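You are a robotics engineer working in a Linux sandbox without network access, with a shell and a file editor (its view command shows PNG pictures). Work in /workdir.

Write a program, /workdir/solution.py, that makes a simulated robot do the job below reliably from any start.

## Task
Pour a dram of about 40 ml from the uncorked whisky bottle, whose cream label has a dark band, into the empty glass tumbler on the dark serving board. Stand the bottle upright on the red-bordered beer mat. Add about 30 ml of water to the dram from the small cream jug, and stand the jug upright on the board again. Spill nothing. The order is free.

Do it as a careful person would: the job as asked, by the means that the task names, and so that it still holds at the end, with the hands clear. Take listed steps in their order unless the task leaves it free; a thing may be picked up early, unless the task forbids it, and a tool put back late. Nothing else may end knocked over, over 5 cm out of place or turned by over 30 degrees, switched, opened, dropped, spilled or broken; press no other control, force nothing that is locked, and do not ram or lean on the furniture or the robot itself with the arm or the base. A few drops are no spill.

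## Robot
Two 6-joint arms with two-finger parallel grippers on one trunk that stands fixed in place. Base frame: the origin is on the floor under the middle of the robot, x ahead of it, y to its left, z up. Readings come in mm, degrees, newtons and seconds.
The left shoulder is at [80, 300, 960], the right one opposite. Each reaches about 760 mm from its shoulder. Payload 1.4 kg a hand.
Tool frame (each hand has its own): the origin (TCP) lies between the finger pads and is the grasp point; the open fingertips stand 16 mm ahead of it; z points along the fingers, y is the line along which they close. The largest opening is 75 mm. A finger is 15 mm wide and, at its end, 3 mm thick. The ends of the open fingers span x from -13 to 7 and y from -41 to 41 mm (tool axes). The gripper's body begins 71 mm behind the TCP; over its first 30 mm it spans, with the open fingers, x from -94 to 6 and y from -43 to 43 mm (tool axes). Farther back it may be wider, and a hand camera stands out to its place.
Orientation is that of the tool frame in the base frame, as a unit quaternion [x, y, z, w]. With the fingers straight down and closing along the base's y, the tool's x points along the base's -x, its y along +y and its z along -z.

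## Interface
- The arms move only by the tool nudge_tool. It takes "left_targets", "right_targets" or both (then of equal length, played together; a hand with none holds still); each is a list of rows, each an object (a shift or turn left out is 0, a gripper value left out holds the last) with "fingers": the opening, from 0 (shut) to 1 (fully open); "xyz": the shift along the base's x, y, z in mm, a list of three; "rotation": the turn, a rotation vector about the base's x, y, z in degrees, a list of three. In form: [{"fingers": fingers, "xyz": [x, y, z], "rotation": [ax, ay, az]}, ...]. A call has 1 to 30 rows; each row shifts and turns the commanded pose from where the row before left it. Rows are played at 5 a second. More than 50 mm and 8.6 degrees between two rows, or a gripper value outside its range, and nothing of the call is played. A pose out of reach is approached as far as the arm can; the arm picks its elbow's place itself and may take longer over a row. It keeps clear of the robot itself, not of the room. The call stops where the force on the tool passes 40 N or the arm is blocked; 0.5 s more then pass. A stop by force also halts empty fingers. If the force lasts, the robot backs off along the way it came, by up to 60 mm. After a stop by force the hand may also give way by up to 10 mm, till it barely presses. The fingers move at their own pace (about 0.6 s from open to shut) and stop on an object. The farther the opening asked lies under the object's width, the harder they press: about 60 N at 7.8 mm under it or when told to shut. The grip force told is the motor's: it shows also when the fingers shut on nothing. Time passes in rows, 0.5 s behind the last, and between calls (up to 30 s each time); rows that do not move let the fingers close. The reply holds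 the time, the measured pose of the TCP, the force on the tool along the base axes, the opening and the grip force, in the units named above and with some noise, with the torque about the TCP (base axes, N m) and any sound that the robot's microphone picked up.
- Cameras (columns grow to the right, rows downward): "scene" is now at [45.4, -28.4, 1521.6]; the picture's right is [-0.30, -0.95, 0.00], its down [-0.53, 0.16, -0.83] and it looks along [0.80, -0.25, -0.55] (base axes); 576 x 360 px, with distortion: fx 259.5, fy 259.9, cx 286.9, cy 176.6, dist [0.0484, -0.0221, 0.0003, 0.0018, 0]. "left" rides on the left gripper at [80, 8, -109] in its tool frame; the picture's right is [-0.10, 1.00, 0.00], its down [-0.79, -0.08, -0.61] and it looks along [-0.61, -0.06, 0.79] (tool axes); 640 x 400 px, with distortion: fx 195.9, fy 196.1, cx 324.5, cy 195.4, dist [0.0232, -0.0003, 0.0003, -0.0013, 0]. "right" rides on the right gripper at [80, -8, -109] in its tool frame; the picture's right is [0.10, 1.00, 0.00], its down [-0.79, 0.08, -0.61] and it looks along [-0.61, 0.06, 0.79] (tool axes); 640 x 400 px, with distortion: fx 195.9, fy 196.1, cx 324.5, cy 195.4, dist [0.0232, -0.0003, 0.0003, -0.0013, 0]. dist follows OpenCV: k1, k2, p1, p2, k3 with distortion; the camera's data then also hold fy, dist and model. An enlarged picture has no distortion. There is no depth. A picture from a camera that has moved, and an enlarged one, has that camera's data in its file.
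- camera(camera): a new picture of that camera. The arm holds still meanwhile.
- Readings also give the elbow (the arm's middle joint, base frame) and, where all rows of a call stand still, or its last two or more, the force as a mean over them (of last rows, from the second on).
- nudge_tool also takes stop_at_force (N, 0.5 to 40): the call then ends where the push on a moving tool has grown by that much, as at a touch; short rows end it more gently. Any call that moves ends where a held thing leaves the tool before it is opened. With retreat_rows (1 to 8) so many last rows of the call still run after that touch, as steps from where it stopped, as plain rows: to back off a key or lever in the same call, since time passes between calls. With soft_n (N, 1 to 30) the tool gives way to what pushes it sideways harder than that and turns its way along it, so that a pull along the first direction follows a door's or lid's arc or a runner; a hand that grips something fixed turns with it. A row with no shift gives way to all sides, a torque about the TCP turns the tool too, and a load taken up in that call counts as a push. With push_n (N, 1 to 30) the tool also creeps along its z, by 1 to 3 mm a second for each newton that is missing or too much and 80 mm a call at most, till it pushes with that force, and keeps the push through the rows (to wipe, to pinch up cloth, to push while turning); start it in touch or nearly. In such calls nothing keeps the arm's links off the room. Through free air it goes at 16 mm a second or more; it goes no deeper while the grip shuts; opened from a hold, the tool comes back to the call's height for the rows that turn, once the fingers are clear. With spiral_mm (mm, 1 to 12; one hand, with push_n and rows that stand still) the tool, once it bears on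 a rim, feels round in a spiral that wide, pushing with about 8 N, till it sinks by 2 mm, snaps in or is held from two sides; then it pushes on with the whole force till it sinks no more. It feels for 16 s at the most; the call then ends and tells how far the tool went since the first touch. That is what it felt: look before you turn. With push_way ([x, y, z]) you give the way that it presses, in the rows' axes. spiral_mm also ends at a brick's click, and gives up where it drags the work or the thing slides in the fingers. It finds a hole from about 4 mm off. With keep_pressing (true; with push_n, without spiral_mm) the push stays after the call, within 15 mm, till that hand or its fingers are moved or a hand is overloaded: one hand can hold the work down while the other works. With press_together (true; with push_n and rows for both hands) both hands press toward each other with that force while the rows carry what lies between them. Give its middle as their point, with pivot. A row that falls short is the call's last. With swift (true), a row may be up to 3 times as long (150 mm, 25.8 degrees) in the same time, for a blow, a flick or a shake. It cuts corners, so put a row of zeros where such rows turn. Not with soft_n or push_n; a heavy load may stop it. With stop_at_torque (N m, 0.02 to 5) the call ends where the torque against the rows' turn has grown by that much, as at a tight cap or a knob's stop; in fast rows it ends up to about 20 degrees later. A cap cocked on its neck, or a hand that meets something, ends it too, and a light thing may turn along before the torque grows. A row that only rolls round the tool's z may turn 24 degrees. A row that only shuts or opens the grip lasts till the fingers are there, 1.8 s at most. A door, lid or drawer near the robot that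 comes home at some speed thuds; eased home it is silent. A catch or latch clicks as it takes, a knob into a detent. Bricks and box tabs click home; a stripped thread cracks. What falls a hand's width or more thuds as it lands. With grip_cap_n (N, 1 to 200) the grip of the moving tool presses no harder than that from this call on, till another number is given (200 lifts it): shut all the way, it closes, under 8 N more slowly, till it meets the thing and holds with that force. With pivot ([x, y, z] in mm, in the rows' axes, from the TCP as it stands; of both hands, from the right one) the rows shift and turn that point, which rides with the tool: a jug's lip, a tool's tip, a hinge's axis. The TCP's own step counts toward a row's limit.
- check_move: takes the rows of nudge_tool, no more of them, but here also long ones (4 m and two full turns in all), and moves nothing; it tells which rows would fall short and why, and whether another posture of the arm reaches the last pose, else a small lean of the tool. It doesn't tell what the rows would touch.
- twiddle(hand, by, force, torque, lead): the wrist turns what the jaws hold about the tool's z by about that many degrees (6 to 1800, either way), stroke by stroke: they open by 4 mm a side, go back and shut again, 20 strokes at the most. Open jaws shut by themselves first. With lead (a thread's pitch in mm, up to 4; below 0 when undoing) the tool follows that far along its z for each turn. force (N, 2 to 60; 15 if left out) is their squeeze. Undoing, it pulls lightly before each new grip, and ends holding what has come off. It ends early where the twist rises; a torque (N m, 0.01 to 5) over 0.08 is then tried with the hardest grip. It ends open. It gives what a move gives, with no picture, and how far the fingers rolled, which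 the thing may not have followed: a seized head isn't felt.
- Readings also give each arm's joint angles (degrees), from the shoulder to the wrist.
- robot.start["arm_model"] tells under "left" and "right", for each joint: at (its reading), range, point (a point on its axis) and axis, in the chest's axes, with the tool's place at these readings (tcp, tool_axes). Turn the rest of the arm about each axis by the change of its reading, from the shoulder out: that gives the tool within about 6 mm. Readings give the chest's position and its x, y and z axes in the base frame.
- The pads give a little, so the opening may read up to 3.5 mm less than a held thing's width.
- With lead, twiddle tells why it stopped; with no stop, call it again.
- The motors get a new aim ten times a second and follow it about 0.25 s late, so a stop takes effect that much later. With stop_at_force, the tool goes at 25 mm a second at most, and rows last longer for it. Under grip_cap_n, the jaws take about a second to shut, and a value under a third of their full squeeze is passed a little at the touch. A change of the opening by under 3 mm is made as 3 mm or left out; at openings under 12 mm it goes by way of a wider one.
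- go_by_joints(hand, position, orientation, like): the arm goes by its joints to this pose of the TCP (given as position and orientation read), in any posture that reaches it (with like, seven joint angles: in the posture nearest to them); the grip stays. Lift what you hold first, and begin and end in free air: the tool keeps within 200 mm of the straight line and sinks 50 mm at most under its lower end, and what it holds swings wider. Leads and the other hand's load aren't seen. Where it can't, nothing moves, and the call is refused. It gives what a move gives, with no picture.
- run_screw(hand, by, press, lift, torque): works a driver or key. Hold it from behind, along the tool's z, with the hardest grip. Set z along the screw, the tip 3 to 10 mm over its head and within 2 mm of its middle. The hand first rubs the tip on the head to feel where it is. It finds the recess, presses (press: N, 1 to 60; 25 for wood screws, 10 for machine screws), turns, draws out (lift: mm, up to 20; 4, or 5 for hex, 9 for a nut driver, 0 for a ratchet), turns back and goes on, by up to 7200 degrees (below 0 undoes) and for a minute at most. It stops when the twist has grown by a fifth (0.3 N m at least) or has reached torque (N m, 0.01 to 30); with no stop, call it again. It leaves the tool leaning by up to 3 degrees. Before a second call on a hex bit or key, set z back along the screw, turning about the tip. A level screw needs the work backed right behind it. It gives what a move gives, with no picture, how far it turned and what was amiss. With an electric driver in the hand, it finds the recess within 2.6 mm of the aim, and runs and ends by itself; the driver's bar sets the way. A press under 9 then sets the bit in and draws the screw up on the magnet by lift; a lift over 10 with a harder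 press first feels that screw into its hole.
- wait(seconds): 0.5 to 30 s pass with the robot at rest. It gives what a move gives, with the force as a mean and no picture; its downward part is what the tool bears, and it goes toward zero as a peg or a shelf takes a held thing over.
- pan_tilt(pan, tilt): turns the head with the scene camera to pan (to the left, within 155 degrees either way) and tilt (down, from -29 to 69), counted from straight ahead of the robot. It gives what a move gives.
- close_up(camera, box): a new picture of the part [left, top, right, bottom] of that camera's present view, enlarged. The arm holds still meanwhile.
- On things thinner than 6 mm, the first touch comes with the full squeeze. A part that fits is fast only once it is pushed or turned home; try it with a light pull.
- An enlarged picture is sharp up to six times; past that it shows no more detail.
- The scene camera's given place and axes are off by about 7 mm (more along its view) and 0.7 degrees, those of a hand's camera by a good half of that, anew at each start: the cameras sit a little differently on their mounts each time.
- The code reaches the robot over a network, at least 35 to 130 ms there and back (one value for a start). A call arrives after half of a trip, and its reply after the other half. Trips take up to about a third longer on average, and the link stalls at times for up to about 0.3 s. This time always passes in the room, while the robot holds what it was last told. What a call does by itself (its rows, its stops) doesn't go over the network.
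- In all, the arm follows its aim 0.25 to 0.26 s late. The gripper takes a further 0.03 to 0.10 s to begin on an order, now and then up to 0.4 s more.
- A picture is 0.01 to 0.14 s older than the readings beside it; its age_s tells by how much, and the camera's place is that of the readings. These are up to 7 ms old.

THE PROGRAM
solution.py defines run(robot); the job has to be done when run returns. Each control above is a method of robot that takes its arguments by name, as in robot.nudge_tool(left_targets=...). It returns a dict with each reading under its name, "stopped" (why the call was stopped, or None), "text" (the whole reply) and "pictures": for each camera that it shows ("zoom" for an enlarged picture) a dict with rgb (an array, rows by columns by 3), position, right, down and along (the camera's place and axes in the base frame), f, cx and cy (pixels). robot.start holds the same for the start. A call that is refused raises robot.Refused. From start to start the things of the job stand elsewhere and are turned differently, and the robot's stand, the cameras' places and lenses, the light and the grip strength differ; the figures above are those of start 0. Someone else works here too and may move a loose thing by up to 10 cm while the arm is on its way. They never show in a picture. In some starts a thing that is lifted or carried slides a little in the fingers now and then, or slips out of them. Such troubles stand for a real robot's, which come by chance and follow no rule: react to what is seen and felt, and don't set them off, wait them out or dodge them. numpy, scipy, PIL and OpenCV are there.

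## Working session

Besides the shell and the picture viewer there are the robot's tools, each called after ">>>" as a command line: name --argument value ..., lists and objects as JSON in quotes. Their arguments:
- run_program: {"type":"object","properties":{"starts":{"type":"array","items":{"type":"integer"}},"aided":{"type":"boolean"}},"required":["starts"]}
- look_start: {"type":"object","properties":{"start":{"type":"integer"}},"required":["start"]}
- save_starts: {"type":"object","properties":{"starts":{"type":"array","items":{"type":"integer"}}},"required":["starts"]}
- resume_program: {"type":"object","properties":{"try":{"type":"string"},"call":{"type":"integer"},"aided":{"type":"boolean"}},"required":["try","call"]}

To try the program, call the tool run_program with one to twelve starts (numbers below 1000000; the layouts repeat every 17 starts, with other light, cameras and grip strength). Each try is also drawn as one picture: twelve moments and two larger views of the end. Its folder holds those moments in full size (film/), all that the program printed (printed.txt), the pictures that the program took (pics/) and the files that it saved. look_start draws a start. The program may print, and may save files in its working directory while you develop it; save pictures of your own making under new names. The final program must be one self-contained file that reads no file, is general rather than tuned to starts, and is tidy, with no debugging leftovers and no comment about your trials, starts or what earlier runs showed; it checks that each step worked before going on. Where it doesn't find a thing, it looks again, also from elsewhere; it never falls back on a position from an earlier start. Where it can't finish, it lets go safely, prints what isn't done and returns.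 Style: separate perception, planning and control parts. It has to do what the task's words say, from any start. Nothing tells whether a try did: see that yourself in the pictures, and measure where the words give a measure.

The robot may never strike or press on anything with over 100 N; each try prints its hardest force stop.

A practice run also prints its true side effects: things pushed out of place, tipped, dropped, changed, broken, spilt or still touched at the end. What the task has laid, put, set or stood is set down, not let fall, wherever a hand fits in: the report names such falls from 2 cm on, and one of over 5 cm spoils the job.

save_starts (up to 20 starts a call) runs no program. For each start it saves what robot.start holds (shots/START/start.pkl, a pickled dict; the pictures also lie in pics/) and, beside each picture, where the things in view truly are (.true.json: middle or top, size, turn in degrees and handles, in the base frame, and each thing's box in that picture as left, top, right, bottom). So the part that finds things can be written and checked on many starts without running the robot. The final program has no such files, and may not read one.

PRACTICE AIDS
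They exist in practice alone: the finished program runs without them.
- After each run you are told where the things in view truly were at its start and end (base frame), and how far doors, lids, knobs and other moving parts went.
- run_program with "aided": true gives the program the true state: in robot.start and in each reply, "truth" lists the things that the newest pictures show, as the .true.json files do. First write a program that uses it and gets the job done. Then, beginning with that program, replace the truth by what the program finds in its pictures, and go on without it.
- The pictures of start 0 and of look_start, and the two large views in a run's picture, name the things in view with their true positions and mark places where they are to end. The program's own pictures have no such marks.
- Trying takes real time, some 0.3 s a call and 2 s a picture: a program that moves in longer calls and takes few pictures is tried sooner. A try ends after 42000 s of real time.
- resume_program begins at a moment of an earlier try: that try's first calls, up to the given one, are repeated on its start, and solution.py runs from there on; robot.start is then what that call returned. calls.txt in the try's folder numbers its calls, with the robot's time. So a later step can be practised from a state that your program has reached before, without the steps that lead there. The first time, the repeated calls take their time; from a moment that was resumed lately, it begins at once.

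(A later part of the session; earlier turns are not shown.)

>>> run_program --starts '[2045,2046,2047,2048,2049,2050,2051,2052,2053,2054,2055,2056]'

```text
start 2045: the program ran to its end; ended at 500 s after 415 calls; force stops 0; side effects: none; picture: runs/032_start2045/film.png
truly, at the start (base frame, mm): 
truly, at the end (base frame, mm): whisky bottle middle [564.0, 213.0, 1042.0], turned 52.0 degrees; medium tumbler middle [598.0, -51.0, 975.0], turned 160.0 degrees; beer mat middle [563.0, 214.0, 904.0], turned -1.0 degrees; water jug middle [589.0, -179.0, 974.0], turned -136.0 degrees; glass jar middle [609.0, -294.0, 1006.0], turned -90.0 degrees; cork stopper middle [608.0, 348.0, 919.0], turned -90.0 degrees; serving board middle [659.0, -167.0, 917.0], turned -90.0 degrees
truly, parts that move: top bar drawer slides from 0 (shut) to 415 (open) mm: 0 at the start, 0 to 0 on the way, 0 at the end
The tumbler holds 40 ml after pouring from the bottle.
The tumbler holds 69 ml after pouring from the jug.
The dram is poured and watered; the bottle and the jug are put away.

start 2046: the program ran to its end; ended at 692 s after 516 calls; force stops 0; side effects: none; picture: runs/032_start2046/film.png
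truly, at the start (base frame, mm): 
truly, at the end (base frame, mm): whisky bottle middle [710.0, 222.0, 1042.0], turned -48.0 degrees; medium tumbler middle [695.0, 25.0, 975.0], turned -151.0 degrees; beer mat middle [707.0, 222.0, 904.0], turned -136.0 degrees; water jug middle [567.0, -140.0, 974.0], turned 124.0 degrees; serving board top [643.0, -122.0, 931.0], turned -86.0 degrees; cork stopper middle [559.0, 389.0, 919.0], turned -86.0 degrees; glass jar middle [602.0, -252.0, 1006.0], turned -86.0 degrees; serving board middle [643.0, -122.0, 917.0], turned -86.0 degrees
truly, parts that move: top bar drawer slides from 0 (shut) to 415 (open) mm: 0 at the start, 0 to 0 on the way, 0 at the end
The tumbler holds 41 ml after pouring from the bottle.
Setback: the tumbler slipped out of the fingers.
The tumbler holds 70 ml after pouring from the jug.
The dram is poured and watered; the bottle and the jug are put away.

start 2047: the program ran to its end; ended at 402 s after 319 calls; force stops 0; side effects: none; picture: runs/032_start2047/film.png
truly, at the start (base frame, mm): 
truly, at the end (base frame, mm): 
The tumbler holds 40 ml after pouring from the bottle.
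The tumbler holds 71 ml after pouring from the jug.
The dram is poured and watered; the bottle and the jug are put away.

start 2048: the program ran to its end; ended at 448 s after 360 calls; force stops 0; side effects: none; picture: runs/032_start2048/film.png
truly, at the start (base frame, mm): 
truly, at the end (base frame, mm): whisky bottle middle [627.0, 237.0, 1042.0], turned -77.0 degrees; medium tumbler middle [556.0, -50.0, 975.0], turned 6.0 degrees; beer mat middle [626.0, 235.0, 904.0], turned 154.0 degrees; water jug middle [540.0, -204.0, 974.0], turned 100.0 degrees; serving board top [608.0, -185.0, 931.0], turned -86.0 degrees; cork stopper middle [523.0, 326.0, 919.0], turned -86.0 degrees; glass jar middle [567.0, -314.0, 1006.0], turned -86.0 degrees; serving board middle [608.0, -185.0, 917.0], turned -86.0 degrees; dasher top middle [654.0, -118.0, 1034.0], turned -86.0 degrees; dasher bottle middle [654.0, -118.0, 978.0], turned -86.0 degrees
truly, parts that move: top bar drawer slides from 0 (shut) to 415 (open) mm: 0 at the start, 0 to 0 on the way, 0 at the end; second bar drawer slides from 0 (shut) to 415 (open) mm: 0 at the start, 0 to 0 on the way, 0 at the end
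The tumbler holds 40 ml after pouring from the bottle.
The tumbler holds 70 ml after pouring from the jug.
The dram is poured and watered; the bottle and the jug are put away.

start 2049: the program ran to its end; ended at 482 s after 398 calls; force stops 0; side effects: none; picture: runs/032_start2049/film.png
truly, at the start (base frame, mm): whisky bottle middle [505.0, 135.0, 1040.0], turned 164.0 degrees; medium tumbler middle [572.0, 8.0, 975.0], turned 166.0 degrees; beer mat middle [645.0, 279.0, 904.0], turned -36.0 degrees; water jug middle [538.0, -122.0, 974.0], turned -86.0 degrees; serving board top [604.0, -134.0, 931.0], turned -86.0 degrees; cork stopper middle [520.0, 377.0, 919.0], turned -86.0 degrees; glass jar middle [563.0, -264.0, 1006.0], turned -86.0 degrees; serving board middle [604.0, -134.0, 917.0], turned -86.0 degrees; top bar drawer middle [658.0, 531.0, 752.0], slid to 0.0 (shut 0.0, open 415.0); pint glass middle [711.0, 160.0, 713.0], turned -86.0 degrees; dasher bottle middle [650.0, -68.0, 978.0], turned -86.0 degrees; pint glass middle [717.0, 53.0, 713.0], turned -56.0 degrees; second bar drawer middle [658.0, 531.0, 615.0], slid to 0.0 (shut 0.0, open 415.0); dasher top middle [650.0, -68.0, 1034.0], turned -86.0 degrees
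truly, at the end (base frame, mm): 
truly, parts that move: top bar drawer slides from 0 (shut) to 415 (open) mm: 0 at the start, 0 to 0 on the way, 0 at the end; second bar drawer slides from 0 (shut) to 415 (open) mm: 0 at the start, 0 to 0 on the way, 0 at the end
The tumbler holds 42 ml after pouring from the bottle.
The tumbler holds 74 ml after pouring from the jug.
The dram is poured and watered; the bottle and the jug are put away.

start 2050: the program ran to its end; ended at 328 s after 313 calls; force stops 0; side effects: none; picture: runs/032_start2050/film.png
truly, at the start (base frame, mm): 
truly, at the end (base frame, mm): whisky bottle middle [757.0, 105.0, 1042.0], turned 140.0 degrees; medium tumbler middle [615.0, -113.0, 975.0], turned -30.0 degrees; beer mat middle [761.0, 103.0, 904.0], turned 14.0 degrees; water jug middle [571.0, -276.0, 974.0], turned -142.0 degrees; serving board top [627.0, -266.0, 931.0], turned -96.0 degrees; glass jar middle [563.0, -386.0, 1006.0], turned -96.0 degrees; serving board middle [627.0, -266.0, 917.0], turned -96.0 degrees; cork stopper middle [635.0, 252.0, 919.0], turned -96.0 degrees; dasher top middle [684.0, -209.0, 1034.0], turned -96.0 degrees; dasher bottle middle [684.0, -209.0, 978.0], turned -96.0 degrees
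truly, parts that move: top bar drawer slides from 0 (shut) to 415 (open) mm: 0 at the start, 0 to 0 on the way, 0 at the end
The tumbler holds 40 ml after pouring from the bottle.
The tumbler holds 67 ml after pouring from the jug.
The dram is poured and watered; the bottle and the jug are put away.

start 2051: the program ran to its end; ended at 536 s after 412 calls; force stops 0; side effects: none; picture: runs/032_start2051/film.png
truly, at the start (base frame, mm): 
truly, at the end (base frame, mm): whisky bottle middle [552.0, 283.0, 1042.0], turned -101.0 degrees; medium tumbler middle [595.0, 20.0, 975.0], turned -166.0 degrees; beer mat middle [554.0, 282.0, 904.0], turned -26.0 degrees; water jug middle [589.0, -109.0, 974.0], turned -169.0 degrees; serving board top [673.0, -125.0, 931.0], turned -83.0 degrees; cork stopper middle [565.0, 381.0, 919.0], turned -83.0 degrees; glass jar middle [638.0, -257.0, 1006.0], turned -83.0 degrees
truly, parts that move: top bar drawer slides from 0 (shut) to 415 (open) mm: 0 at the start, 0 to 0 on the way, 0 at the end
The tumbler holds 41 ml after pouring from the bottle.
The tumbler holds 72 ml after pouring from the jug.
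The dram is poured and watered; the bottle and the jug are put away.

start 2052: the program ran to its end; ended at 601 s after 482 calls; force stops 0; side effects: none; picture: runs/032_start2052/film.png
truly, at the start (base frame, mm): whisky bottle middle [532.0, 109.0, 1040.0], turned -105.0 degrees; medium tumbler middle [679.0, -30.0, 975.0], turned -2.0 degrees; beer mat middle [641.0, 142.0, 904.0], turned 105.0 degrees; water jug middle [563.0, -63.0, 974.0], turned -72.0 degrees; serving board top [610.0, -177.0, 931.0], turned -86.0 degrees; glass jar middle [569.0, -307.0, 1006.0], turned -86.0 degrees; serving board middle [610.0, -177.0, 917.0], turned -86.0 degrees; top bar drawer middle [661.0, 488.0, 752.0], slid to 0.0 (shut 0.0, open 415.0); pint glass middle [716.0, 117.0, 713.0], turned -86.0 degrees; dasher bottle middle [655.0, -111.0, 978.0], turned -86.0 degrees; dasher top middle [655.0, -111.0, 1034.0], turned -86.0 degrees; second bar drawer middle [661.0, 488.0, 615.0], slid to 0.0 (shut 0.0, open 415.0)
truly, at the end (base frame, mm): whisky bottle middle [640.0, 146.0, 1042.0], turned -83.0 degrees; medium tumbler middle [683.0, -30.0, 975.0], turned -4.0 degrees; beer mat middle [641.0, 142.0, 904.0], turned 105.0 degrees; water jug middle [542.0, -162.0, 974.0], turned -128.0 degrees; serving board top [610.0, -177.0, 931.0], turned -86.0 degrees; cork stopper middle [523.0, 333.0, 919.0], turned -86.0 degrees; glass jar middle [569.0, -307.0, 1006.0], turned -86.0 degrees; serving board middle [610.0, -177.0, 917.0], turned -86.0 degrees; dasher top middle [655.0, -111.0, 1034.0], turned -86.0 degrees; dasher bottle middle [655.0, -111.0, 978.0], turned -86.0 degrees
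truly, parts that move: top bar drawer slides from 0 (shut) to 415 (open) mm: 0 at the start, 0 to 0 on the way, 0 at the end; second bar drawer slides from 0 (shut) to 415 (open) mm: 0 at the start, 0 to 0 on the way, 0 at the end
The tumbler holds 40 ml after pouring from the bottle.
The tumbler holds 72 ml after pouring from the jug.
The dram is poured and watered; the bottle and the jug are put away.

start 2053: the program ran to its end; ended at 574 s after 510 calls; force stops 0; side effects: none; picture: runs/032_start2053/film.png
truly, at the start (base frame, mm): 
truly, at the end (base frame, mm): whisky bottle middle [639.0, 213.0, 1042.0], turned -81.0 degrees; medium tumbler middle [573.0, 15.0, 975.0], turned 98.0 degrees; beer mat middle [640.0, 211.0, 904.0], turned 156.0 degrees; water jug middle [531.0, -82.0, 974.0], turned -166.0 degrees; serving board top [616.0, -106.0, 931.0], turned -85.0 degrees; cork stopper middle [522.0, 403.0, 919.0], turned -85.0 degrees; glass jar middle [577.0, -236.0, 1006.0], turned -85.0 degrees; serving board middle [616.0, -106.0, 917.0], turned -85.0 degrees
truly, parts that move: top bar drawer slides from 0 (shut) to 415 (open) mm: 0 at the start, 0 to 0 on the way, 0 at the end
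The tumbler holds 40 ml after pouring from the bottle.
Setback: the tumbler is not seen where it stood.
The tumbler holds 68 ml after pouring from the jug.
The dram is poured and watered; the bottle and the jug are put away.

start 2054: the program ran to its end; ended at 585 s after 480 calls; force stops 0; side effects: board tumbler was pushed out of place; picture: runs/032_start2054/film.png
truly, at the start (base frame, mm): 
truly, at the end (base frame, mm): whisky bottle middle [717.0, 292.0, 1042.0], turned 62.0 degrees; medium tumbler middle [607.0, -62.0, 975.0], turned 78.0 degrees; beer mat middle [715.0, 293.0, 904.0], turned 49.0 degrees; water jug middle [614.0, -174.0, 974.0], turned -133.0 degrees; cork stopper middle [593.0, 349.0, 919.0], turned -85.0 degrees; glass jar middle [646.0, -291.0, 1006.0], turned -85.0 degrees
truly, parts that move: top bar drawer slides from 0 (shut) to 415 (open) mm: 0 at the start, 0 to 0 on the way, 0 at the end
The tumbler holds 44 ml after pouring from the bottle.
The tumbler holds 74 ml after pouring from the jug.
Setback: there is no free way to put the tumbler away.
Setback: there is no free way to put the tumbler away.
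Setback: there is no free way to put the tumbler away.
Setback: there is no free way to put the tumbler away.
Setback: there is no free way to put the tumbler away.
Setback: there is no free way to put the tumbler away.
Not done: put the tumbler back.

start 2055: the program ran to its end; ended at 419 s after 368 calls; force stops 0; side effects: none; picture: runs/032_start2055/film.png
truly, at the start (base frame, mm): 
truly, at the end (base frame, mm): whisky bottle middle [632.0, 143.0, 1042.0], turned 66.0 degrees; medium tumbler middle [556.0, -112.0, 975.0], turned 55.0 degrees; beer mat middle [631.0, 142.0, 904.0], turned 135.0 degrees; water jug middle [536.0, -251.0, 974.0], turned -146.0 degrees; serving board top [601.0, -264.0, 931.0], turned -94.0 degrees; glass jar middle [542.0, -387.0, 1006.0], turned -94.0 degrees; cork stopper middle [591.0, 254.0, 919.0], turned -94.0 degrees; serving board middle [601.0, -264.0, 917.0], turned -94.0 degrees; dasher top middle [656.0, -205.0, 1034.0], turned -94.0 degrees; dasher bottle middle [656.0, -205.0, 978.0], turned -94.0 degrees
truly, parts that move: top bar drawer slides from 0 (shut) to 415 (open) mm: 0 at the start, 0 to 0 on the way, 0 at the end
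The tumbler holds 39 ml after pouring from the bottle.
The tumbler holds 69 ml after pouring from the jug.
The dram is poured and watered; the bottle and the jug are put away.

start 2056: the program ran to its end; ended at 590 s after 445 calls; force stops 0; side effects: none; picture: runs/032_start2056/film.png
truly, at the start (base frame, mm): 
truly, at the end (base frame, mm): whisky bottle middle [603.0, 261.0, 1042.0], turned 74.0 degrees; medium tumbler middle [570.0, -17.0, 975.0], turned -9.0 degrees; beer mat middle [604.0, 261.0, 904.0], turned -57.0 degrees; water jug middle [590.0, -166.0, 974.0], turned -142.0 degrees; serving board top [629.0, -154.0, 931.0], turned -87.0 degrees; cork stopper middle [554.0, 358.0, 919.0], turned -87.0 degrees; glass jar middle [585.0, -283.0, 1006.0], turned -87.0 degrees; serving board middle [629.0, -154.0, 917.0], turned -87.0 degrees
truly, parts that move: top bar drawer slides from 0 (shut) to 415 (open) mm: 0 at the start, 0 to 0 on the way, 0 at the end
The tumbler holds 39 ml after pouring from the bottle.
The tumbler holds 68 ml after pouring from the jug.
The dram is poured and watered; the bottle and the jug are put away.
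```

```bash
cd /workdir; ls runs/032_start2054; ls runs/032_start2054/pics | wc -l; cat dev/replay.py
```

```text
calls.txt
film
film.png
pics
printed.txt
solution.py
540
# replay.py RUN MAXPIC : runs the run's own solution (+debug wrapper) on its recorded pictures with an ideal arm
import sys,glob,os,json,pickle,types,cv2,numpy as np
run=sorted(glob.glob('/workdir/runs/'+sys.argv[1]))[-1]; last=int(sys.argv[2])
src=open(run+'/solution.py').read().split('# ---- development wrapper')[0]+open('/workdir/dev/debug.py').read()
S=types.ModuleType('solution'); sys.modules['solution']=S; exec(compile(src,'solution','exec'),S.__dict__)
num=lambda f:int(os.path.basename(f).split('_')[0])
files=sorted(glob.glob(run+'/pics/*.png'),key=num)
def pic(f): return dict(json.load(open(f[:-3]+'json')),rgb=cv2.imread(f)[...,::-1].copy())
s0=pickle.load(open('/workdir/shots/0/start.pkl','rb'))
def rd(r,s): return S.pose(r[s+'_position'],S.Rotation.from_quat(r[s+'_orientation']).as_matrix())
M={s:S.inverse(rd(s0,s))@S.View.of(s0['pictures'][s]).camera for s in('left','right')}
class Done(Exception): pass
class Fake:
    class Refused(Exception): pass
    def __init__(s):
        P={c:pic(f'{run}/pics/000_{c}.png') for c in('scene','left','right')}
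        s.p={h:S.View.of(P[h]).camera@S.inverse(M[h]) for h in M}; s.o={h:75. for h in M}
        s.start=dict(s.reply(),pictures=P,time_s=0.); s.files=[f for f in files if num(f)>0]
    def reply(s):
        r={'chest position':[0,0,960.],'stopped':None,'text':'','time_s':getattr(s,'k',0)}
        for h in M: r[h+'_position']=S.place_of(s.p[h]); r[h+'_orientation']=S.Rotation.from_matrix(S.axes_of(s.p[h])).as_quat(); r[h+'_opening']=s.o[h]
        return r
    def camera(s,camera,box=None):
        f=s.files.pop(0); s.k=num(f); key=camera if box is None else 'zoom'
        if s.k>last: raise Done()
        if not f.endswith(key+'.png'): print('mismatch',f[-14:],camera,box is None)
        p=pic(f)
        if camera in M and f.endswith(camera+'.png'):
            s.p[camera]=S.View.of(p).camera@S.inverse(M[camera]); J.world.read(s.reply())
        return dict(s.reply(),pictures={key:p})
    close_up=camera
    def wait(s,**k): return s.reply()
    pan_tilt=wait
    def nudge_tool(s,**k):
        h=[x for x in k if x.endswith('_targets')][0][:-8]; a=J.arms[h]
        s.p[h]=a.hand.chain.hand(a.aim)
        for r in k[h+'_targets']:
            if 'fingers' in r: s.o[h]=75. if r['fingers']>.9 else 63.
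        return s.reply()
P=S._Proxy(Fake()); J=S.Job(P); S.Job.MOST_ROUNDS=24
try: J.work()
except Done: pass
finally: pickle.dump(S._LOG,open(run+'/log2.pkl','wb')); open(run+'/trace.txt','w').write('\n'.join(S._TXT)+'\n')
```

View /workdir/runs/032_start2054/film.png

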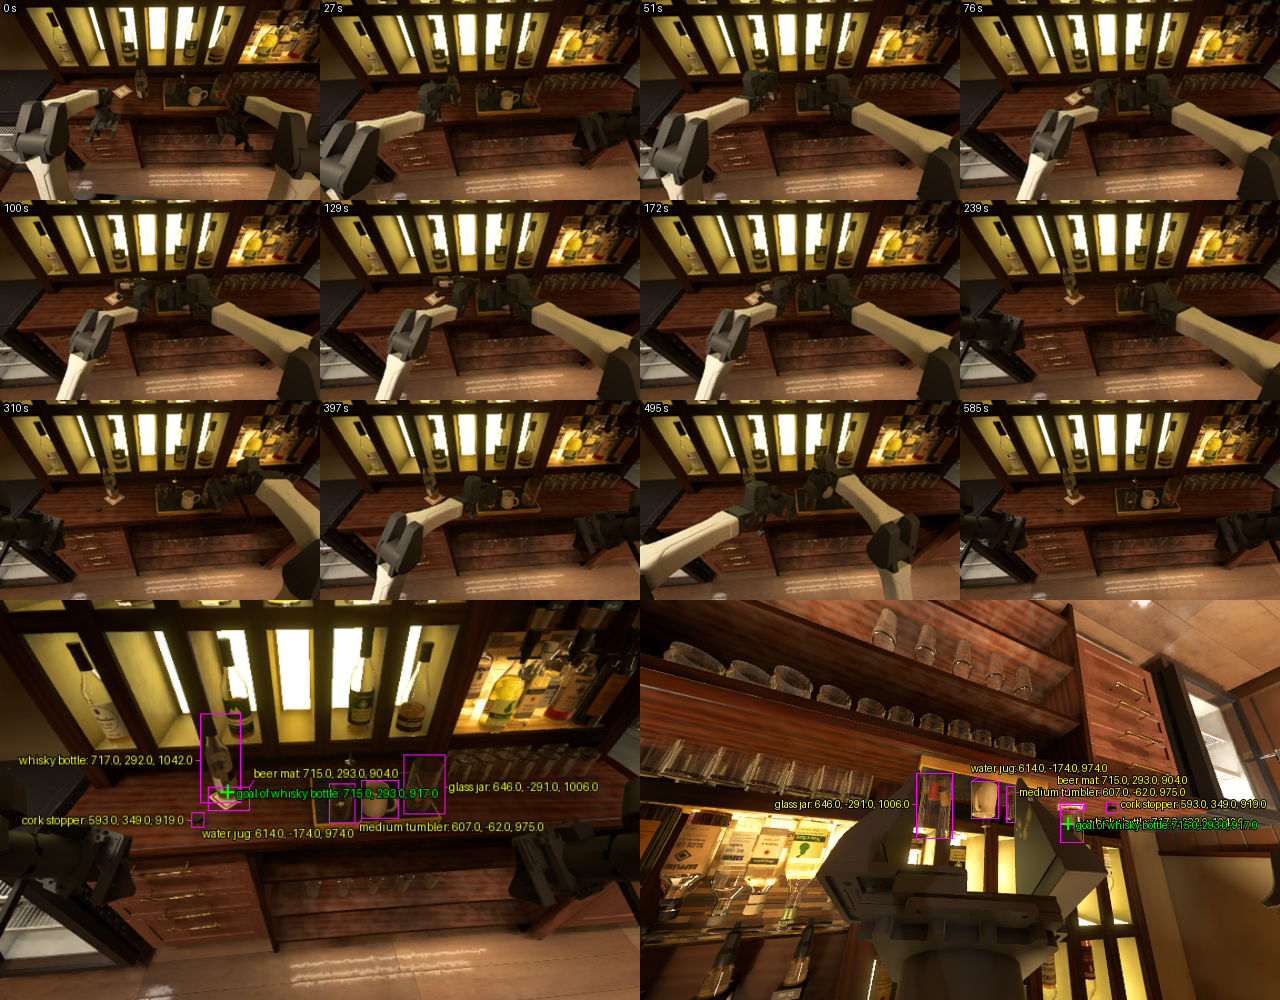

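```bash
cd /workdir; cat src/e_plan.py
```

```text
# ======================================================================================
# Planning
# ======================================================================================

OTHER = {"left": "right", "right": "left"}
OPEN = 75.0
STAND_OFF = 85.0        # from where a hand goes in to grip
LIFT = 25.0             # how far a vessel is raised before it is carried off
LEEWAY = 38.0           # how far from its place the tumbler may be left
YAW_STEP = 7.2          # between the grips, and between the stands, that are tried
REGRIP_COST = 0.8
BOARD_EDGE = np.multiply(BOARD_SIZE, (0.5, 0.5, 1)) - (42, 42, 0)   # for a vessel's middle
ARM_ROOM = np.array([0, 0, 0, 10.0])    # added to the balls of one arm when the other moves


def grips_of(swings, holds, depth):
    """Poses of a vessel in the hand: its lip's bearing from the hand's, and (pitch, height)."""
    return np.array([inverse(hand_pose(height * UP, -swing, pitch) @ pose(depth * UP))
                     for swing in swings for pitch, height in holds])


@dataclass(frozen=True, eq=False)
class Vessel:
    name: str
    sides: tuple                # the hands that may take it
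    grips: np.ndarray
    width: tuple                # the openings that a good grip can have
    weight: float               # a first guess, in newtons
    lip: tuple = None
    lip_short: float = 0.0      # how far before the tumbler's middle the lip is held
    rim_gap: float = 0.0        # that is kept from the tumbler
    tilts: tuple = None         # from one at which nothing runs out yet
    outflow: tuple = None       # the most that can have run out by each of these tilts
    skews: tuple = (0,)         # how far beside its lip's own way it may be tilted


WHISKY = Vessel("bottle", ("left",), grips_of([-90], [(4, 138)], 4), width=(58, 68), weight=5.5,
                lip=(11, 0, 274), lip_short=13, rim_gap=10,
                tilts=(68, 80, 94, 97, 101, 108), outflow=(0, 80, 340, 385, 415, 445))
WATER = Vessel("jug", ("right", "left"),
               grips_of(YAW_STEP * np.r_[-6:7, 17:34:2],
                        [(20, 66), (30, 67), (40, 68), (50, 69)], -4),
               width=(56, 70), weight=3.0, lip=(32, 0, 86), lip_short=9, rim_gap=9,
               tilts=(30, 48, 78), outflow=(0, 55, 162), skews=(0, -10, 10, -18, 18, -26, 26))
GLASS = Vessel("tumbler", ("left", "right"), grips_of([0], [(14, 74), (20, 70), (28, 64)], -4),
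               width=(62, 71), weight=2.5)
VESSELS = {vessel.name: vessel for vessel in (WHISKY, WATER, GLASS)}


def shortfall(value, least, ample):
    """A cost that is 0 from ample on, rises steeply towards least and is endless below that."""
    spare = np.clip((value - least) / (ample - least), 0, 1)
    return np.where(value < least, np.inf, 0.5 * (1 - spare) ** 2 / (spare + 0.15))


def posture_cost(hand, poses, least_bend=5):
    """How near the joints come to their ends, and the elbow to being straight."""
    joints = hand.joints_for(poses)
    stretch = shortfall(joints[..., 2] - JOINT_RANGE[0, 2], least_bend, 24)
    return shortfall(joint_room(joints), 2, 20) + stretch + (joints[..., 4] / 150) ** 2


def backed_off(at, distance):
    return at @ pose(np.multiply.outer(distance, -UP))


def least(options):
    return min(cost for cost, _ in options)


def cheapest(options, what):
    """Of (cost, option) pairs, the option that costs least."""
    cost, option = min(options, key=itemgetter(0), default=(np.inf, None))
    if not np.isfinite(cost):
        raise Trouble(f"there is no free way to {what}")
    return option


class Pour:
    """A way of tilting a vessel with its lip over the tumbler, as low as it may be."""

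    def __init__(self, vessel, grip, skew, heading, raised):
        self.vessel, self.grip = vessel, grip
        self.skew, self.heading, self.raised = skew, heading, raised
        self.tilts = np.linspace(vessel.tilts[0], vessel.tilts[-1], 25)
        gripper = moved_balls(inverse(grip), gripper_balls(np.mean(vessel.width)))
        balls = np.vstack([vessel_balls(vessel.name), gripper])
        balls = moved_balls(self._tilted(self.tilts), balls)
        outside = np.maximum(length(balls[..., :2]) - KINDS["tumbler"].radius, 0)
        room = (balls[..., 3] + vessel.rim_gap) ** 2 - outside ** 2
        over_board = balls[..., 3] + vessel.rim_gap - KINDS["tumbler"].height
        lowest = np.where(room > 0, np.sqrt(np.abs(room)), over_board)
        self.heights = (lowest - balls[..., 2]).max(1)
        fingers = Obstacles(balls=[balls[0, -len(gripper):]])
        self.finger_gap = fingers.distance(np.array([-vessel.lip_short, 0, 0]))

    def _tilted(self, tilt):
        lip = pose((-self.vessel.lip_short, 0, 0), tipping(tilt))
        return lip @ standing(np.negative(self.vessel.lip), self.skew)

    def hold(self, tumbler, tilt, grip=None):
        """The hand's pose at this tilt, with the planned grip or another."""
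        height = KINDS["tumbler"].height + self.raised + np.interp(tilt, self.tilts, self.heights)
        return (standing(place_of(tumbler), self.heading)
                @ shifted(self._tilted(tilt), np.multiply.outer(height, UP))
                @ inverse(self.grip if grip is None else grip))


def best_pour(world, hand, vessel, grip, tumbler):
    """The cost of the best pour with this grip, and that pour."""
    if vessel is WATER and grip[2, 0] < 0:
        return np.inf, None     # a spout that points at the hand would pour over the fingers
    obstacles = world.obstacles("left", "right", "tumbler", vessel.name)
    headings, options = np.arange(0, 360, 6.0), [(np.inf, None)]
    use = np.array([1, 1, 1, 1, 0.3])       # the steepest tilt is seldom needed
    for skew in vessel.skews:
        pours = Pour(vessel, grip, skew, headings[:, None], 0.0)
        poses = pours.hold(tumbler, pours.tilts[::6])
        postures = ((posture_cost(hand, poses, 4 + 7 * use) * use).max(1) + (skew / 50) ** 2
                    + shortfall(pours.finger_gap, 11, 24))
        able = postures < least(options)
        if not able.any():
            continue
        balls = hand.balls(poses[able], np.mean(vessel.width), vessel.name, grip)
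        for raised in (0, 10, 20):
            room = obstacles.clearance(balls + (0, 0, raised, 0)).min(1)
            costs = (postures[able] + shortfall(room, 2, 30)
                     + ((pours.heights[8:].mean() + raised) / 50) ** 2)
            options.append((costs.min(), (skew, headings[able][costs.argmin()], raised)))
    cost, way = min(options, key=itemgetter(0))
    return cost, Pour(vessel, grip, *way) if np.isfinite(cost) else None


def pour_costs(world, vessel, tumbler):
    """The cost of pouring and of watching that, for each hand and grip."""
    costs = np.full((len(vessel.sides), len(vessel.grips)), np.inf)
    later = world.supposing(tumbler=tumbler, jug=None)
    for row, side in zip(costs, vessel.sides):
        pours = [(*best_pour(world, world.hands[side], vessel, vessel.grips[g], tumbler), g)
                 for g in np.flatnonzero(np.isfinite(grip_costs(vessel)))]
        watching = {}       # alike for all pours to one side
        for cost, pour, g in sorted(pours, key=itemgetter(0)):
            if pour:
                way = pour.heading < 180
                if way not in watching:
                    watching[way] = best_watch(later, side, pour)[0]
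                row[g] = cost + watching[way]
    return costs


def hold_costs(world, hand, name, stands, grips):
    """For each pose of a standing vessel and each grip, the cost of going in or out."""
    holds = (stands[:, None] @ inverse(grips)).reshape(-1, 4, 4)
    _, first, same = np.unique(holds[:, :3, 2:].round(2), True, True, axis=0)
    poses = backed_off(holds[first, None], np.linspace(0, STAND_OFF, 4))
    costs = np.maximum(posture_cost(hand, poses).max(-1),
                       posture_cost(hand, shifted(holds[first], LIFT * UP)))
    able = np.isfinite(costs)
    room = world.obstacles("left", "right", name).clearance(hand.balls(poses[able], OPEN))
    costs[able] += shortfall(room.min(-1), 1, 20)
    return costs[same].reshape(len(stands), len(grips))


@cache
def grip_costs(vessel):
    """How near the fingers come to a handle or a spout in each grip."""
    ears = Obstacles(balls=[handle_and_spout()] if vessel is WATER else [])
    ways = backed_off(inverse(vessel.grips)[:, None], np.linspace(0, STAND_OFF, 18))
    return shortfall(ears.clearance(moved_balls(ways, gripper_balls(OPEN))).min(1), 1, 10)


def room_for(world, shift):
    """Balls on the hand and the tumbler at both ends of a shift, if there is one."""
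    if shift is None:
        return None
    holds = np.array([shift.at, shift.move_to]) @ inverse(shift.grip)
    ways = backed_off(holds[:, None], np.array([0, STAND_OFF]))
    return world.hands[shift.side].balls(ways, OPEN, "tumbler", shift.grip).reshape(-1, 4)


def stand_costs(world, name, stands, kept_free=None):
    """How near a vessel would stand to other things, or to balls of room that is kept free."""
    neighbours = world.obstacles("left", "right", "furniture", name)
    if kept_free is not None:
        neighbours.balls.append(kept_free)
    return shortfall(neighbours.clearance(moved_balls(stands, vessel_balls(name))), 1, 30)


def stands_at(places, yaw=0.0, step=YAW_STEP):
    return standing(np.reshape(places, (-1, 1, 3)), yaw + np.arange(0, 360, step)).reshape(-1, 4, 4)


def mat_stands(world):
    """Poses in which to stand the bottle: in the mat's middle, or a little nearer."""
    middle = carry(world.pose_of("mat"), MAT_SIZE[2] * UP)
    return stands_at([middle - (by, 0, 0) for by in (0, 7, 13)], -100)


def places_by(world, at, distance):
    """Places on the board at this distance from a pose, on the robot's side of it."""
    board = world.pose_of("board")
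    places = place_of(at) + distance * compass(np.arange(120, 241, 30.0))
    return carry(board, np.clip(carry(inverse(board), places), -BOARD_EDGE, BOARD_EDGE))


def stands_near(world, at):
    """A pose in which to stand a vessel, and others that are a little nearer or turned."""
    places = np.vstack([place_of(at), *(places_by(world, at, by) for by in (8, 16, 26))])
    return standing(places[:, None], yaw_of(at) + np.r_[0, -6, 6, -12, 12]).reshape(-1, 4, 4)


def board_stands(world, first=None):
    """Poses in which to stand the jug on the board, beginning with first if that is one."""
    places = grid_on(world.pose_of("board"), (-58, 40), (-128, 129), BOARD_Z, 32)
    stands = stands_at(places)
    on_board = first is not None and place_of(first)[2] > BOARD_Z - 1
    return np.vstack([first[None], stands]) if on_board else stands


@dataclass
class Take:
    vessel: Vessel
    side: str
    at: np.ndarray              # the vessel's pose; a round one is counted as turned to suit
    grip: np.ndarray
    move_to: np.ndarray = None  # where to stand it, if it is not taken for pouring


def take_costs(world, vessel, stands):
    """The cost of taking or standing a vessel, for each hand, pose and grip."""
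    return grip_costs(vessel) + np.array([
        hold_costs(world, world.hands[side], vessel.name, stands, vessel.grips)
        for side in vessel.sides])


def ways_round(vessel, at):
    """The poses that a standing vessel may be counted to have."""
    return at[None] if vessel is WATER else stands_at(place_of(at), step=4.0)


def best_take(world, vessel, onward=0.0):
    """The cost of taking a vessel where it stands, given each hand's and grip's onward cost."""
    stands = ways_round(vessel, world.pose_of(vessel.name))
    costs = take_costs(world, vessel, stands) + onward
    h, s, g = np.unravel_index(costs.argmin(), costs.shape)
    return costs.min(), Take(vessel, vessel.sides[h], stands[s], vessel.grips[g])


def best_shift(world, there):
    """The cost of moving the tumbler there without turning it, and how to take it."""
    here, there = (ways_round(GLASS, at) for at in (world.pose_of("tumbler"), there))
    costs = take_costs(world, GLASS, here) + take_costs(world, GLASS, there)
    h, s, g = np.unravel_index(costs.argmin(), costs.shape)
    return (costs.min() + REGRIP_COST + stand_costs(world, "tumbler", there[s]),
            Take(GLASS, GLASS.sides[h], here[s], GLASS.grips[g], there[s]))


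def best_turn(world, pouring, kept_free, later=None):
    """The cost of standing the jug anew till it can be taken to pour, now or in a later world."""
    at, stands = world.pose_of("jug"), board_stands(world)
    crowding = stand_costs(world, "jug", stands, kept_free)
    if crowding.min() > 0.2:
        return np.inf, None
    stands, crowding = stands[crowding <= 0.2], crowding[crowding <= 0.2]
    there = take_costs(world, WATER, stands)
    onward = ((take_costs(later, WATER, stands) if later else there) + pouring).min((0, 2))
    for _ in range(3):
        standing_it = there + (crowding + onward + REGRIP_COST)[:, None]
        onward = np.minimum(onward, (there + standing_it.min(1, keepdims=True)).min((0, 2)))
    costs = take_costs(world, WATER, at[None]) + standing_it
    moves = length(gap(at, stands))
    costs += np.where(moves < 12, np.inf, moves / 2000)[:, None]
    h, s, g = np.unravel_index(costs.argmin(), costs.shape)
    return costs.min(), Take(WATER, WATER.sides[h], at, WATER.grips[g], stands[s])


def nearer_stands(world):
    """Poses on the front half of the board, or close by, to which the tumbler may be moved."""
    (x, y, _), close = BOARD_EDGE, places_by(world, world.pose_of("tumbler"), LEEWAY - 5)
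    return pose([*close, *grid_on(world.pose_of("board"), (-x, 5), (-y, y), BOARD_Z, 35)])


def plan_serving(world, vessel):
    """What to take next: the vessel to pour from it, or what has to stand otherwise first."""
    tumbler = world.pose_of("tumbler")
    cleared = world.supposing(jug=None) if vessel is WATER else world
    prospects = [(0.0, 0, None)]
    for stand in nearer_stands(world):
        trips = 1 if length(gap(tumbler, stand)[:3]) < LEEWAY else 2
        cost, shift = best_shift(cleared, stand)
        prospects.append((trips * cost, trips, shift))
    options = [(np.inf, None)]
    for shifting, trips, shift in sorted(prospects, key=itemgetter(0)):
        if shifting + 0.5 >= least(options):
            break
        stand = shift.move_to if shift else tumbler
        pouring = pour_costs(world, vessel, stand)[:, None]
        later = world.supposing(tumbler=stand)
        cost, take = best_take(later, vessel, pouring)
        first, take = best_shift(world, stand) if shift else (0.0, take)
        options.append((trips * first + cost, take))
        hope = shifting + (pouring + grip_costs(vessel)).min() + REGRIP_COST + 0.2
        if vessel is WATER and hope < least(options):
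            cost, take = best_turn(world, pouring, room_for(world, shift), shift and later)
            options.append((shifting + cost, take))
    return cheapest(options, f"bring the {vessel.name} to the tumbler")


def plan_return(world, vessel, stands):
    """How to take a vessel that is only to be stood elsewhere."""
    if vessel is GLASS:
        options = [best_shift(world, pose(place)) for place in np.unique(place_of(stands), axis=0)]
        options = [(cost + length(gap(stands[0], take.move_to)[:3]) / 80, take)
                   for cost, take in options]
    else:
        options = [best_take(world, vessel, take_costs(world, vessel, stands).min(1)[:, None])]
    return cheapest(options, f"put the {vessel.name} away")


def plan_stand(world, hand, stands, kept_free=None):
    """In which of these poses to stand what a hand holds; the first is preferred."""
    away = length(gap(stands[0], stands) * (2, 2, 2, 1, 1, 1))
    costs = (hold_costs(world, hand, hand.held, stands, hand.grip[None])[:, 0]
             + stand_costs(world, hand.held, stands, kept_free) + np.sqrt(away / away.max()))
    return cheapest(zip(costs, stands), f"stand the {hand.held}")


def best_watch(world, side, pour):
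    """The cost of the best pose from which the other hand sees the level, and that pose."""
    worker, hand = world.hands[side], world.hands[OTHER[side]]
    tumbler = place_of(world.pose_of("tumbler"))
    around, distance, rise, swerve = np.transpose(list(product(
        range(90, 271, 6), (260, 310, 360), (14, 18), (-20, 0, 20))))
    eyes = tumbler + 25 * UP + distance[:, None] * (compass(around)
                                                    + np.outer(np.tan(np.radians(rise)), UP))
    poses = hand_pose(eyes, around + 180 + swerve, 8 + rise) @ pose(-place_of(hand.mount))
    costs = ((distance / 800) ** 2 + (swerve / 100) ** 2 + (rise / 30) ** 2 - 0.3
             + sum(length(eyes - poor) < 90 for poor in world.poor_views)
             + posture_cost(hand, poses) + shortfall(place_of(poses)[:, 0], 280, 360))
    name, width = pour.vessel.name, np.mean(pour.vessel.width)
    pouring = worker.balls(pour.hold(pose(tumbler), pour.tilts[::6]), width, name, pour.grip)
    obstacles = world.obstacles("left", "right", name)
    screens = world.obstacles("left", "right", name, "tumbler", "furniture")
    screens.balls.append(pouring.reshape(-1, 4))
    obstacles.balls.append(np.vstack([*pouring, worker.balls(worker.pose)]) + ARM_ROOM)
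    able = np.isfinite(costs)
    costs[able] += shortfall(obstacles.clearance(hand.balls(poses[able])), 12, 60)
    wall = tumbler + np.vstack([ring(27, z, step=15)[:, :3] for z in (10, 42)])
    options = [(np.inf, None)]
    for cost, at in sorted(zip(costs, poses), key=itemgetter(0)):
        if cost < least(options):
            sight = screens.sight_gap(place_of(at @ hand.mount), wall).min()
            options.append((cost + shortfall(sight, 2, 25), at))
    return min(options, key=itemgetter(0))


def plan_pour(world, hand):
    """The pour for what a hand holds, and the pose to watch it from; None for what can't be."""
    pour = best_pour(world, hand, VESSELS[hand.held], hand.grip, world.pose_of("tumbler"))[1]
    return pour, best_watch(world, hand.side, pour)[1] if pour else None


def plan_view(world):
    """How to take the jug out of the way, if it would hide the level of the whisky."""
    left, right = world.hands["left"], world.hands["right"]
    tumbler = world.pose_of("tumbler")
    pour = best_pour(world, left, WHISKY, WHISKY.grips[0], tumbler)[1]
    if not pour or "jug" not in world.things or best_watch(world, "left", pour)[0] < 1.2:
        return None
    at = best_watch(world.supposing(jug=None), "left", pour)[1]
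    if at is None:
        return None
    sight = np.linspace(carry(tumbler, 20 * UP), place_of(at @ right.mount), 12)
    return best_turn(world, 0.0, np.c_[sight, np.full(12, 35)])[1]


def plain_detours(start, goal):
    """Lists of corners between two poses, for ways that pass higher up or nearer the robot."""
    for rise, front in product((None, 0, 12, 40, 80, 130), (2000, 500, 420, 350)):
        corners = np.array([start, goal])
        corners[:, 0, 3] = np.minimum(corners[:, 0, 3], front)
        if rise is not None:
            corners[:, 2, 3] = corners[:, 2, 3].max() + rise
        yield from (corners, corners[1:], corners[:1])


def random_detours(start, goal):
    """Pairs of corners near two poses; every other pair lies close to them."""
    random, ends = np.random.default_rng(1), np.array([start, goal])
    steps = random.uniform((-170, -110, 0, -25), (40, 110, 130, 25), (1200, 2, 4))
    steps[::2] *= 0.3
    return standing(place_of(ends) + steps[..., :3], steps[..., 3]) @ pose(axes=axes_of(ends))


def fall_cost(obstacles, hand, poses):
    """A load is best carried low, and not out over an edge."""
    if not hand.held:
        return 0.0
    foot = carry(poses @ hand.grip, ring(KINDS[hand.held].radius + 10, 0, step=20)[:, :3])
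    ground = np.clip(obstacles.ground(foot), COUNTER_Z - 50, BOARD_Z)
    return (((foot[..., 2] - ground).mean(1) / 350) ** 2 + ground.std(1) / 70).sum()


def plan_route(world, side, goal):
    """Corner poses of a free way to the goal."""
    hand, other = world.hands[side], world.hands[OTHER[side]]
    start, obstacles = hand.pose, world.obstacles("left", "right", hand.held)
    obstacles.balls.append(other.balls(other.pose) + ARM_ROOM)
    ends = np.array([start, goal])
    room_at_ends = obstacles.clearance(hand.balls(ends))
    least_joint_room = min(5, joint_room(hand.joints_for(ends)).min() - 1)
    good_enough = 0.4 + fall_cost(obstacles, hand, line(start, goal, 20, 8))
    options, plain = [(np.inf, None)], list(plain_detours(start, goal))
    for tried, corners in enumerate([*plain, *random_detours(start, goal)]):
        if tried >= len(plain) and least(options) < good_enough + tried / 1000:
            break
        route = [start, *corners, goal]
        poses = np.vstack([start[None]] + [line(a, b, 20, 8) for a, b in zip(route, route[1:])])
        if joint_room(hand.joints_for(poses)).min() >= least_joint_room:
            from_ends = length(place_of(poses)[:, None] - place_of(ends))
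            wanted = np.minimum((room_at_ends + 0.3 * from_ends).min(1), 35)
            spare = (obstacles.clearance(hand.balls(poses)) - wanted) / np.maximum(wanted, 10)
            cost = shortfall(spare.min(), -0.65, 0) + fall_cost(obstacles, hand, poses)
            options.append((cost + len(poses) / 100, route[1:]))
    return cheapest(options, f"move the {side} hand")


def lookout_pose(hand):
    """A pose from which a hand's camera sees the counter from another side."""
    return hand_pose((380, 130 * np.sign(hand.chain.root[1]), 1130), 0, 50)


def park_pose(hand):
    """A pose out of the head camera's view, with any load upright."""
    side = np.sign(hand.chain.root[1])
    if not hand.held:
        return hand_pose((300, 360 * side, 1080), -20 * side, 55)
    heading = bearing(inverse(hand.grip)[:3, 2])
    return standing((410, 400 * side, 1010), 10 * side - heading) @ inverse(hand.grip)
```

```bash
cd /workdir; cat dev/debug.py; (time timeout 560 python3 dev/replay.py '032_start2054' 9999) 2>&1 | tail -20
```

```text
# ---- development wrapper ----
import pickle as _pk, time as _tm, traceback as _tb
np.set_printoptions(precision=1,suppress=True,linewidth=200)
_LOG=[]; _TXT=[]; _ST={'n':0,'pic':0,'t':0,'stack':[],'truth':{}}
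def say(*a,loud=False):
    s=f"{_ST['n']:3d} {_ST['t']:6.1f} "+' '.join(f'{x:.2f}' if isinstance(x,(float,np.floating)) else str(x) for x in a); _TXT.append(s)
    if loud: print(s)
class _Proxy:
    def __init__(s,r): s._r=r; s.start=r.start; s.Refused=r.Refused
    def __getattr__(s,name):
        f=getattr(s._r,name)
        def g(**k):
            if _ST['n']>1100: raise RuntimeError('too many calls')
            r=f(**k); _ST['n']+=1; _ST['t']=r.get('time_s',_ST['t']); _ST['pic']+=len(r.get('pictures') or {})
            for t in r.get('truth') or []:
                if 'centre' in t and (t['name']!='whisky bottle' or t['size'][2]==274): _ST['truth'][t['name']]=t
            if r.get('stopped'): say('STOPPED',r['stopped'][:110],loud=True)
            for k in r:
                if 'out of reach' in k: say('SHORT',str(r[k])[:110],loud=True)
            snd=[l for l in r.get('text','').split('\n') if 'sound' in l.lower() or 'heard' in l.lower()]
            if snd: say('SOUND',snd,loud=True)
            return r
        return g
def _wrap(owner,name,after=None,before=None):
    f=owner[name] if isinstance(owner,dict) else getattr(owner,name)
    def g(*a,**k):
        _ST['stack'].append(name); t=_tm.process_time(); b=before(*a,**k) if before else None
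        try: r=f(*a,**k)
        except Trouble as e:
            if not hasattr(e,'said'): e.said=1; say('TROUBLE','/'.join(_ST['stack']),e); print(_ST['n'],end=' ')
            raise
        finally: _ST['stack'].pop()
        _ST['dt']=_tm.process_time()-t
        if after: after(r,b,*a,**k)
        return r
    if isinstance(owner,dict): owner[name]=g
    else: setattr(owner,name,g)
def _p(P): return f"{place_of(P)} y{yaw_of(P):.0f} l{lean_of(P):.1f}"
def _h(P): return f"{place_of(P)} h{bearing(P[:3,2]):.0f} p{-np.degrees(np.arcsin(P[2,2])):.0f}"
def _things(w): return dict(w.things,**{h.held:h.pose@h.grip for h in w.hands.values() if h.held})
def _a(r,b,s,camera,*a,**k):
    r._log=dict(n=_ST['n'],pic=_ST['pic'],t=_ST['t'],tag='/'.join(_ST['stack']),cam=camera,camera=r.camera,focal=r.focal,centre=r.centre,dist=r.dist,things=_things(s.world),truth=dict(_ST['truth']),world=_pk.dumps({'yaw':s.world.room_yaw,'things':s.world.things,'hands':{k:{a:b for a,b in vars(h).items() if a!='chain'} for k,h in s.world.hands.items()}}))
    _LOG.append(r._log)
_wrap(Eyes,'look',_a)
def _a(r,b,s,side):
    h=s.world.hands[side]; _LOG[-1]['camera']=s.camera_pose(side); say('locate',side,gap(b,h.pose),'err',h.error,'w/',h.held,'dt',_ST['dt'])
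_wrap(Eyes,'locate',_a,lambda s,side:s.world.hands[side].pose)
def _a(r,b,views,name,guess,*a,**k):
    if 'search' in _ST['stack'] or 'survey' in _ST['stack']: return
    for v in views:
        if hasattr(v,'_log'): v._log['things'][name.replace('gauge','tumbler')]=r.pose
    per=[(v._log['cam'][0],round(float(v.match(o,r.pose).mean()),2) if len(o) else 0,round(float(sh),2)) for v in views for o,sh in [shown_outline(v,name,r.pose)]]
    say('fit',name,gap(guess,r.pose),'score',r.score,per,'dt',_ST['dt'])
_wrap(globals(),'fit',_a)
_wrap(globals(),'search',lambda r,b,v,name,*a,**k:say('search',name,_p(r.pose),r.score,r.share,'dt',_ST['dt']))
def _a(r,b,s,*a,**k):
    for l in _LOG[b:]: l['things']=_things(s.world); l['camera']=s.scene_camera if l['cam']=='scene' else l['camera']
_wrap(Eyes,'survey',_a,lambda *a,**k:len(_LOG))
_wrap(globals(),'plan_serving',lambda r,b,*a,**k:say('take',r.vessel.name,r.side,_h(r.at@inverse(r.grip)),'d %.0f'%-bearing(inverse(r.grip)[:3,2]),'' if r.move_to is None else 'MOVE '+_p(r.move_to),'dt',_ST['dt']))
_wrap(globals(),'plan_pour',lambda r,b,*a,**k:say('pour',r[0] and (r[0].heading,r[0].skew,r[0].raised+r[0].heights[::4]),r[1] is not None and _h(r[1]),'dt',_ST['dt']))
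_wrap(globals(),'plan_stand',lambda r,b,*a,**k:say('stand',_p(r),'dt',_ST['dt']))
_wrap(globals(),'plan_route',lambda r,b,w,side,g:say('route',side,*[place_of(p).round() for p in r],'dt',_ST['dt']))
_wrap(Arm,'follow',lambda r,b,s,poses,**k:say('  follow',s.side,len(poses),place_of(poses[-1]),'miss',gap(poses[-1],s.hand.pose),'bias',s.bias,'w',s.hand.weight,'o',s.hand.opening))
_wrap(Gauge,'__init__')
_wrap(Gauge,'_edges',lambda r,b,s,v:_ST.update(top=(r[0]+np.clip(r[0],0,maximum_filter1d(np.abs(r[1]),11)/2))[s.volumes>7].max()))
_wrap(Gauge,'_ring',lambda r,b,*a,**k:say('ring',r,_ST['top']))
_wrap(Gauge,'read',lambda r,b,*a,**k:say('calm',r,_ST['top']))
_wrap(Dispenser,'_tilt_to',lambda r,b,s,t,*a,**k:say('tilt',t,'is',lean_of(s.arm.hand.pose@s.arm.hand.grip)))
for _c,_ns in((Eyes,'confirm track'),(Arm,'grip set_down release settle travel'),(Job,'look_round pick_up pour put_away stand give_up')):
    for _n in _ns.split(): _wrap(_c,_n,None,(lambda n:lambda *a,**k:say('>',n))(_n) if _c is Job or _n in('grip','set_down','release') else None)
Job.MOST_ROUNDS=14
_run=run
def run(robot):
    try:
        P=_Proxy(robot)
        if robot.start.get('time_s',1)>0:
            P.start=dict(P.wait(seconds=.5),pictures={c:P.camera(camera=c)['pictures'][c] for c in('scene','left','right')})
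            J=Job(P); J.poured.add(WHISKY); J.eyes.aim_head(0,42); J.work()
        else: _run(P)
    except Trouble: pass
    except Exception: print(_tb.format_exc()[-500:])
    finally:
        _pk.dump(_LOG,open('log2.pkl','wb')); open('trace.txt','w').write('\n'.join(_TXT)+'\n')
The tumbler holds 44 ml after pouring from the bottle.
The tumbler holds 74 ml after pouring from the jug.
422 Setback: there is no free way to put the tumbler away.
428 Setback: there is no free way to put the tumbler away.
434 Setback: there is no free way to put the tumbler away.
440 Setback: there is no free way to put the tumbler away.
446 Setback: there is no free way to put the tumbler away.
452 Setback: there is no free way to put the tumbler away.
Not done: put the tumbler back.

real	2m4.036s
user	2m4.018s
sys	0m3.118s
```

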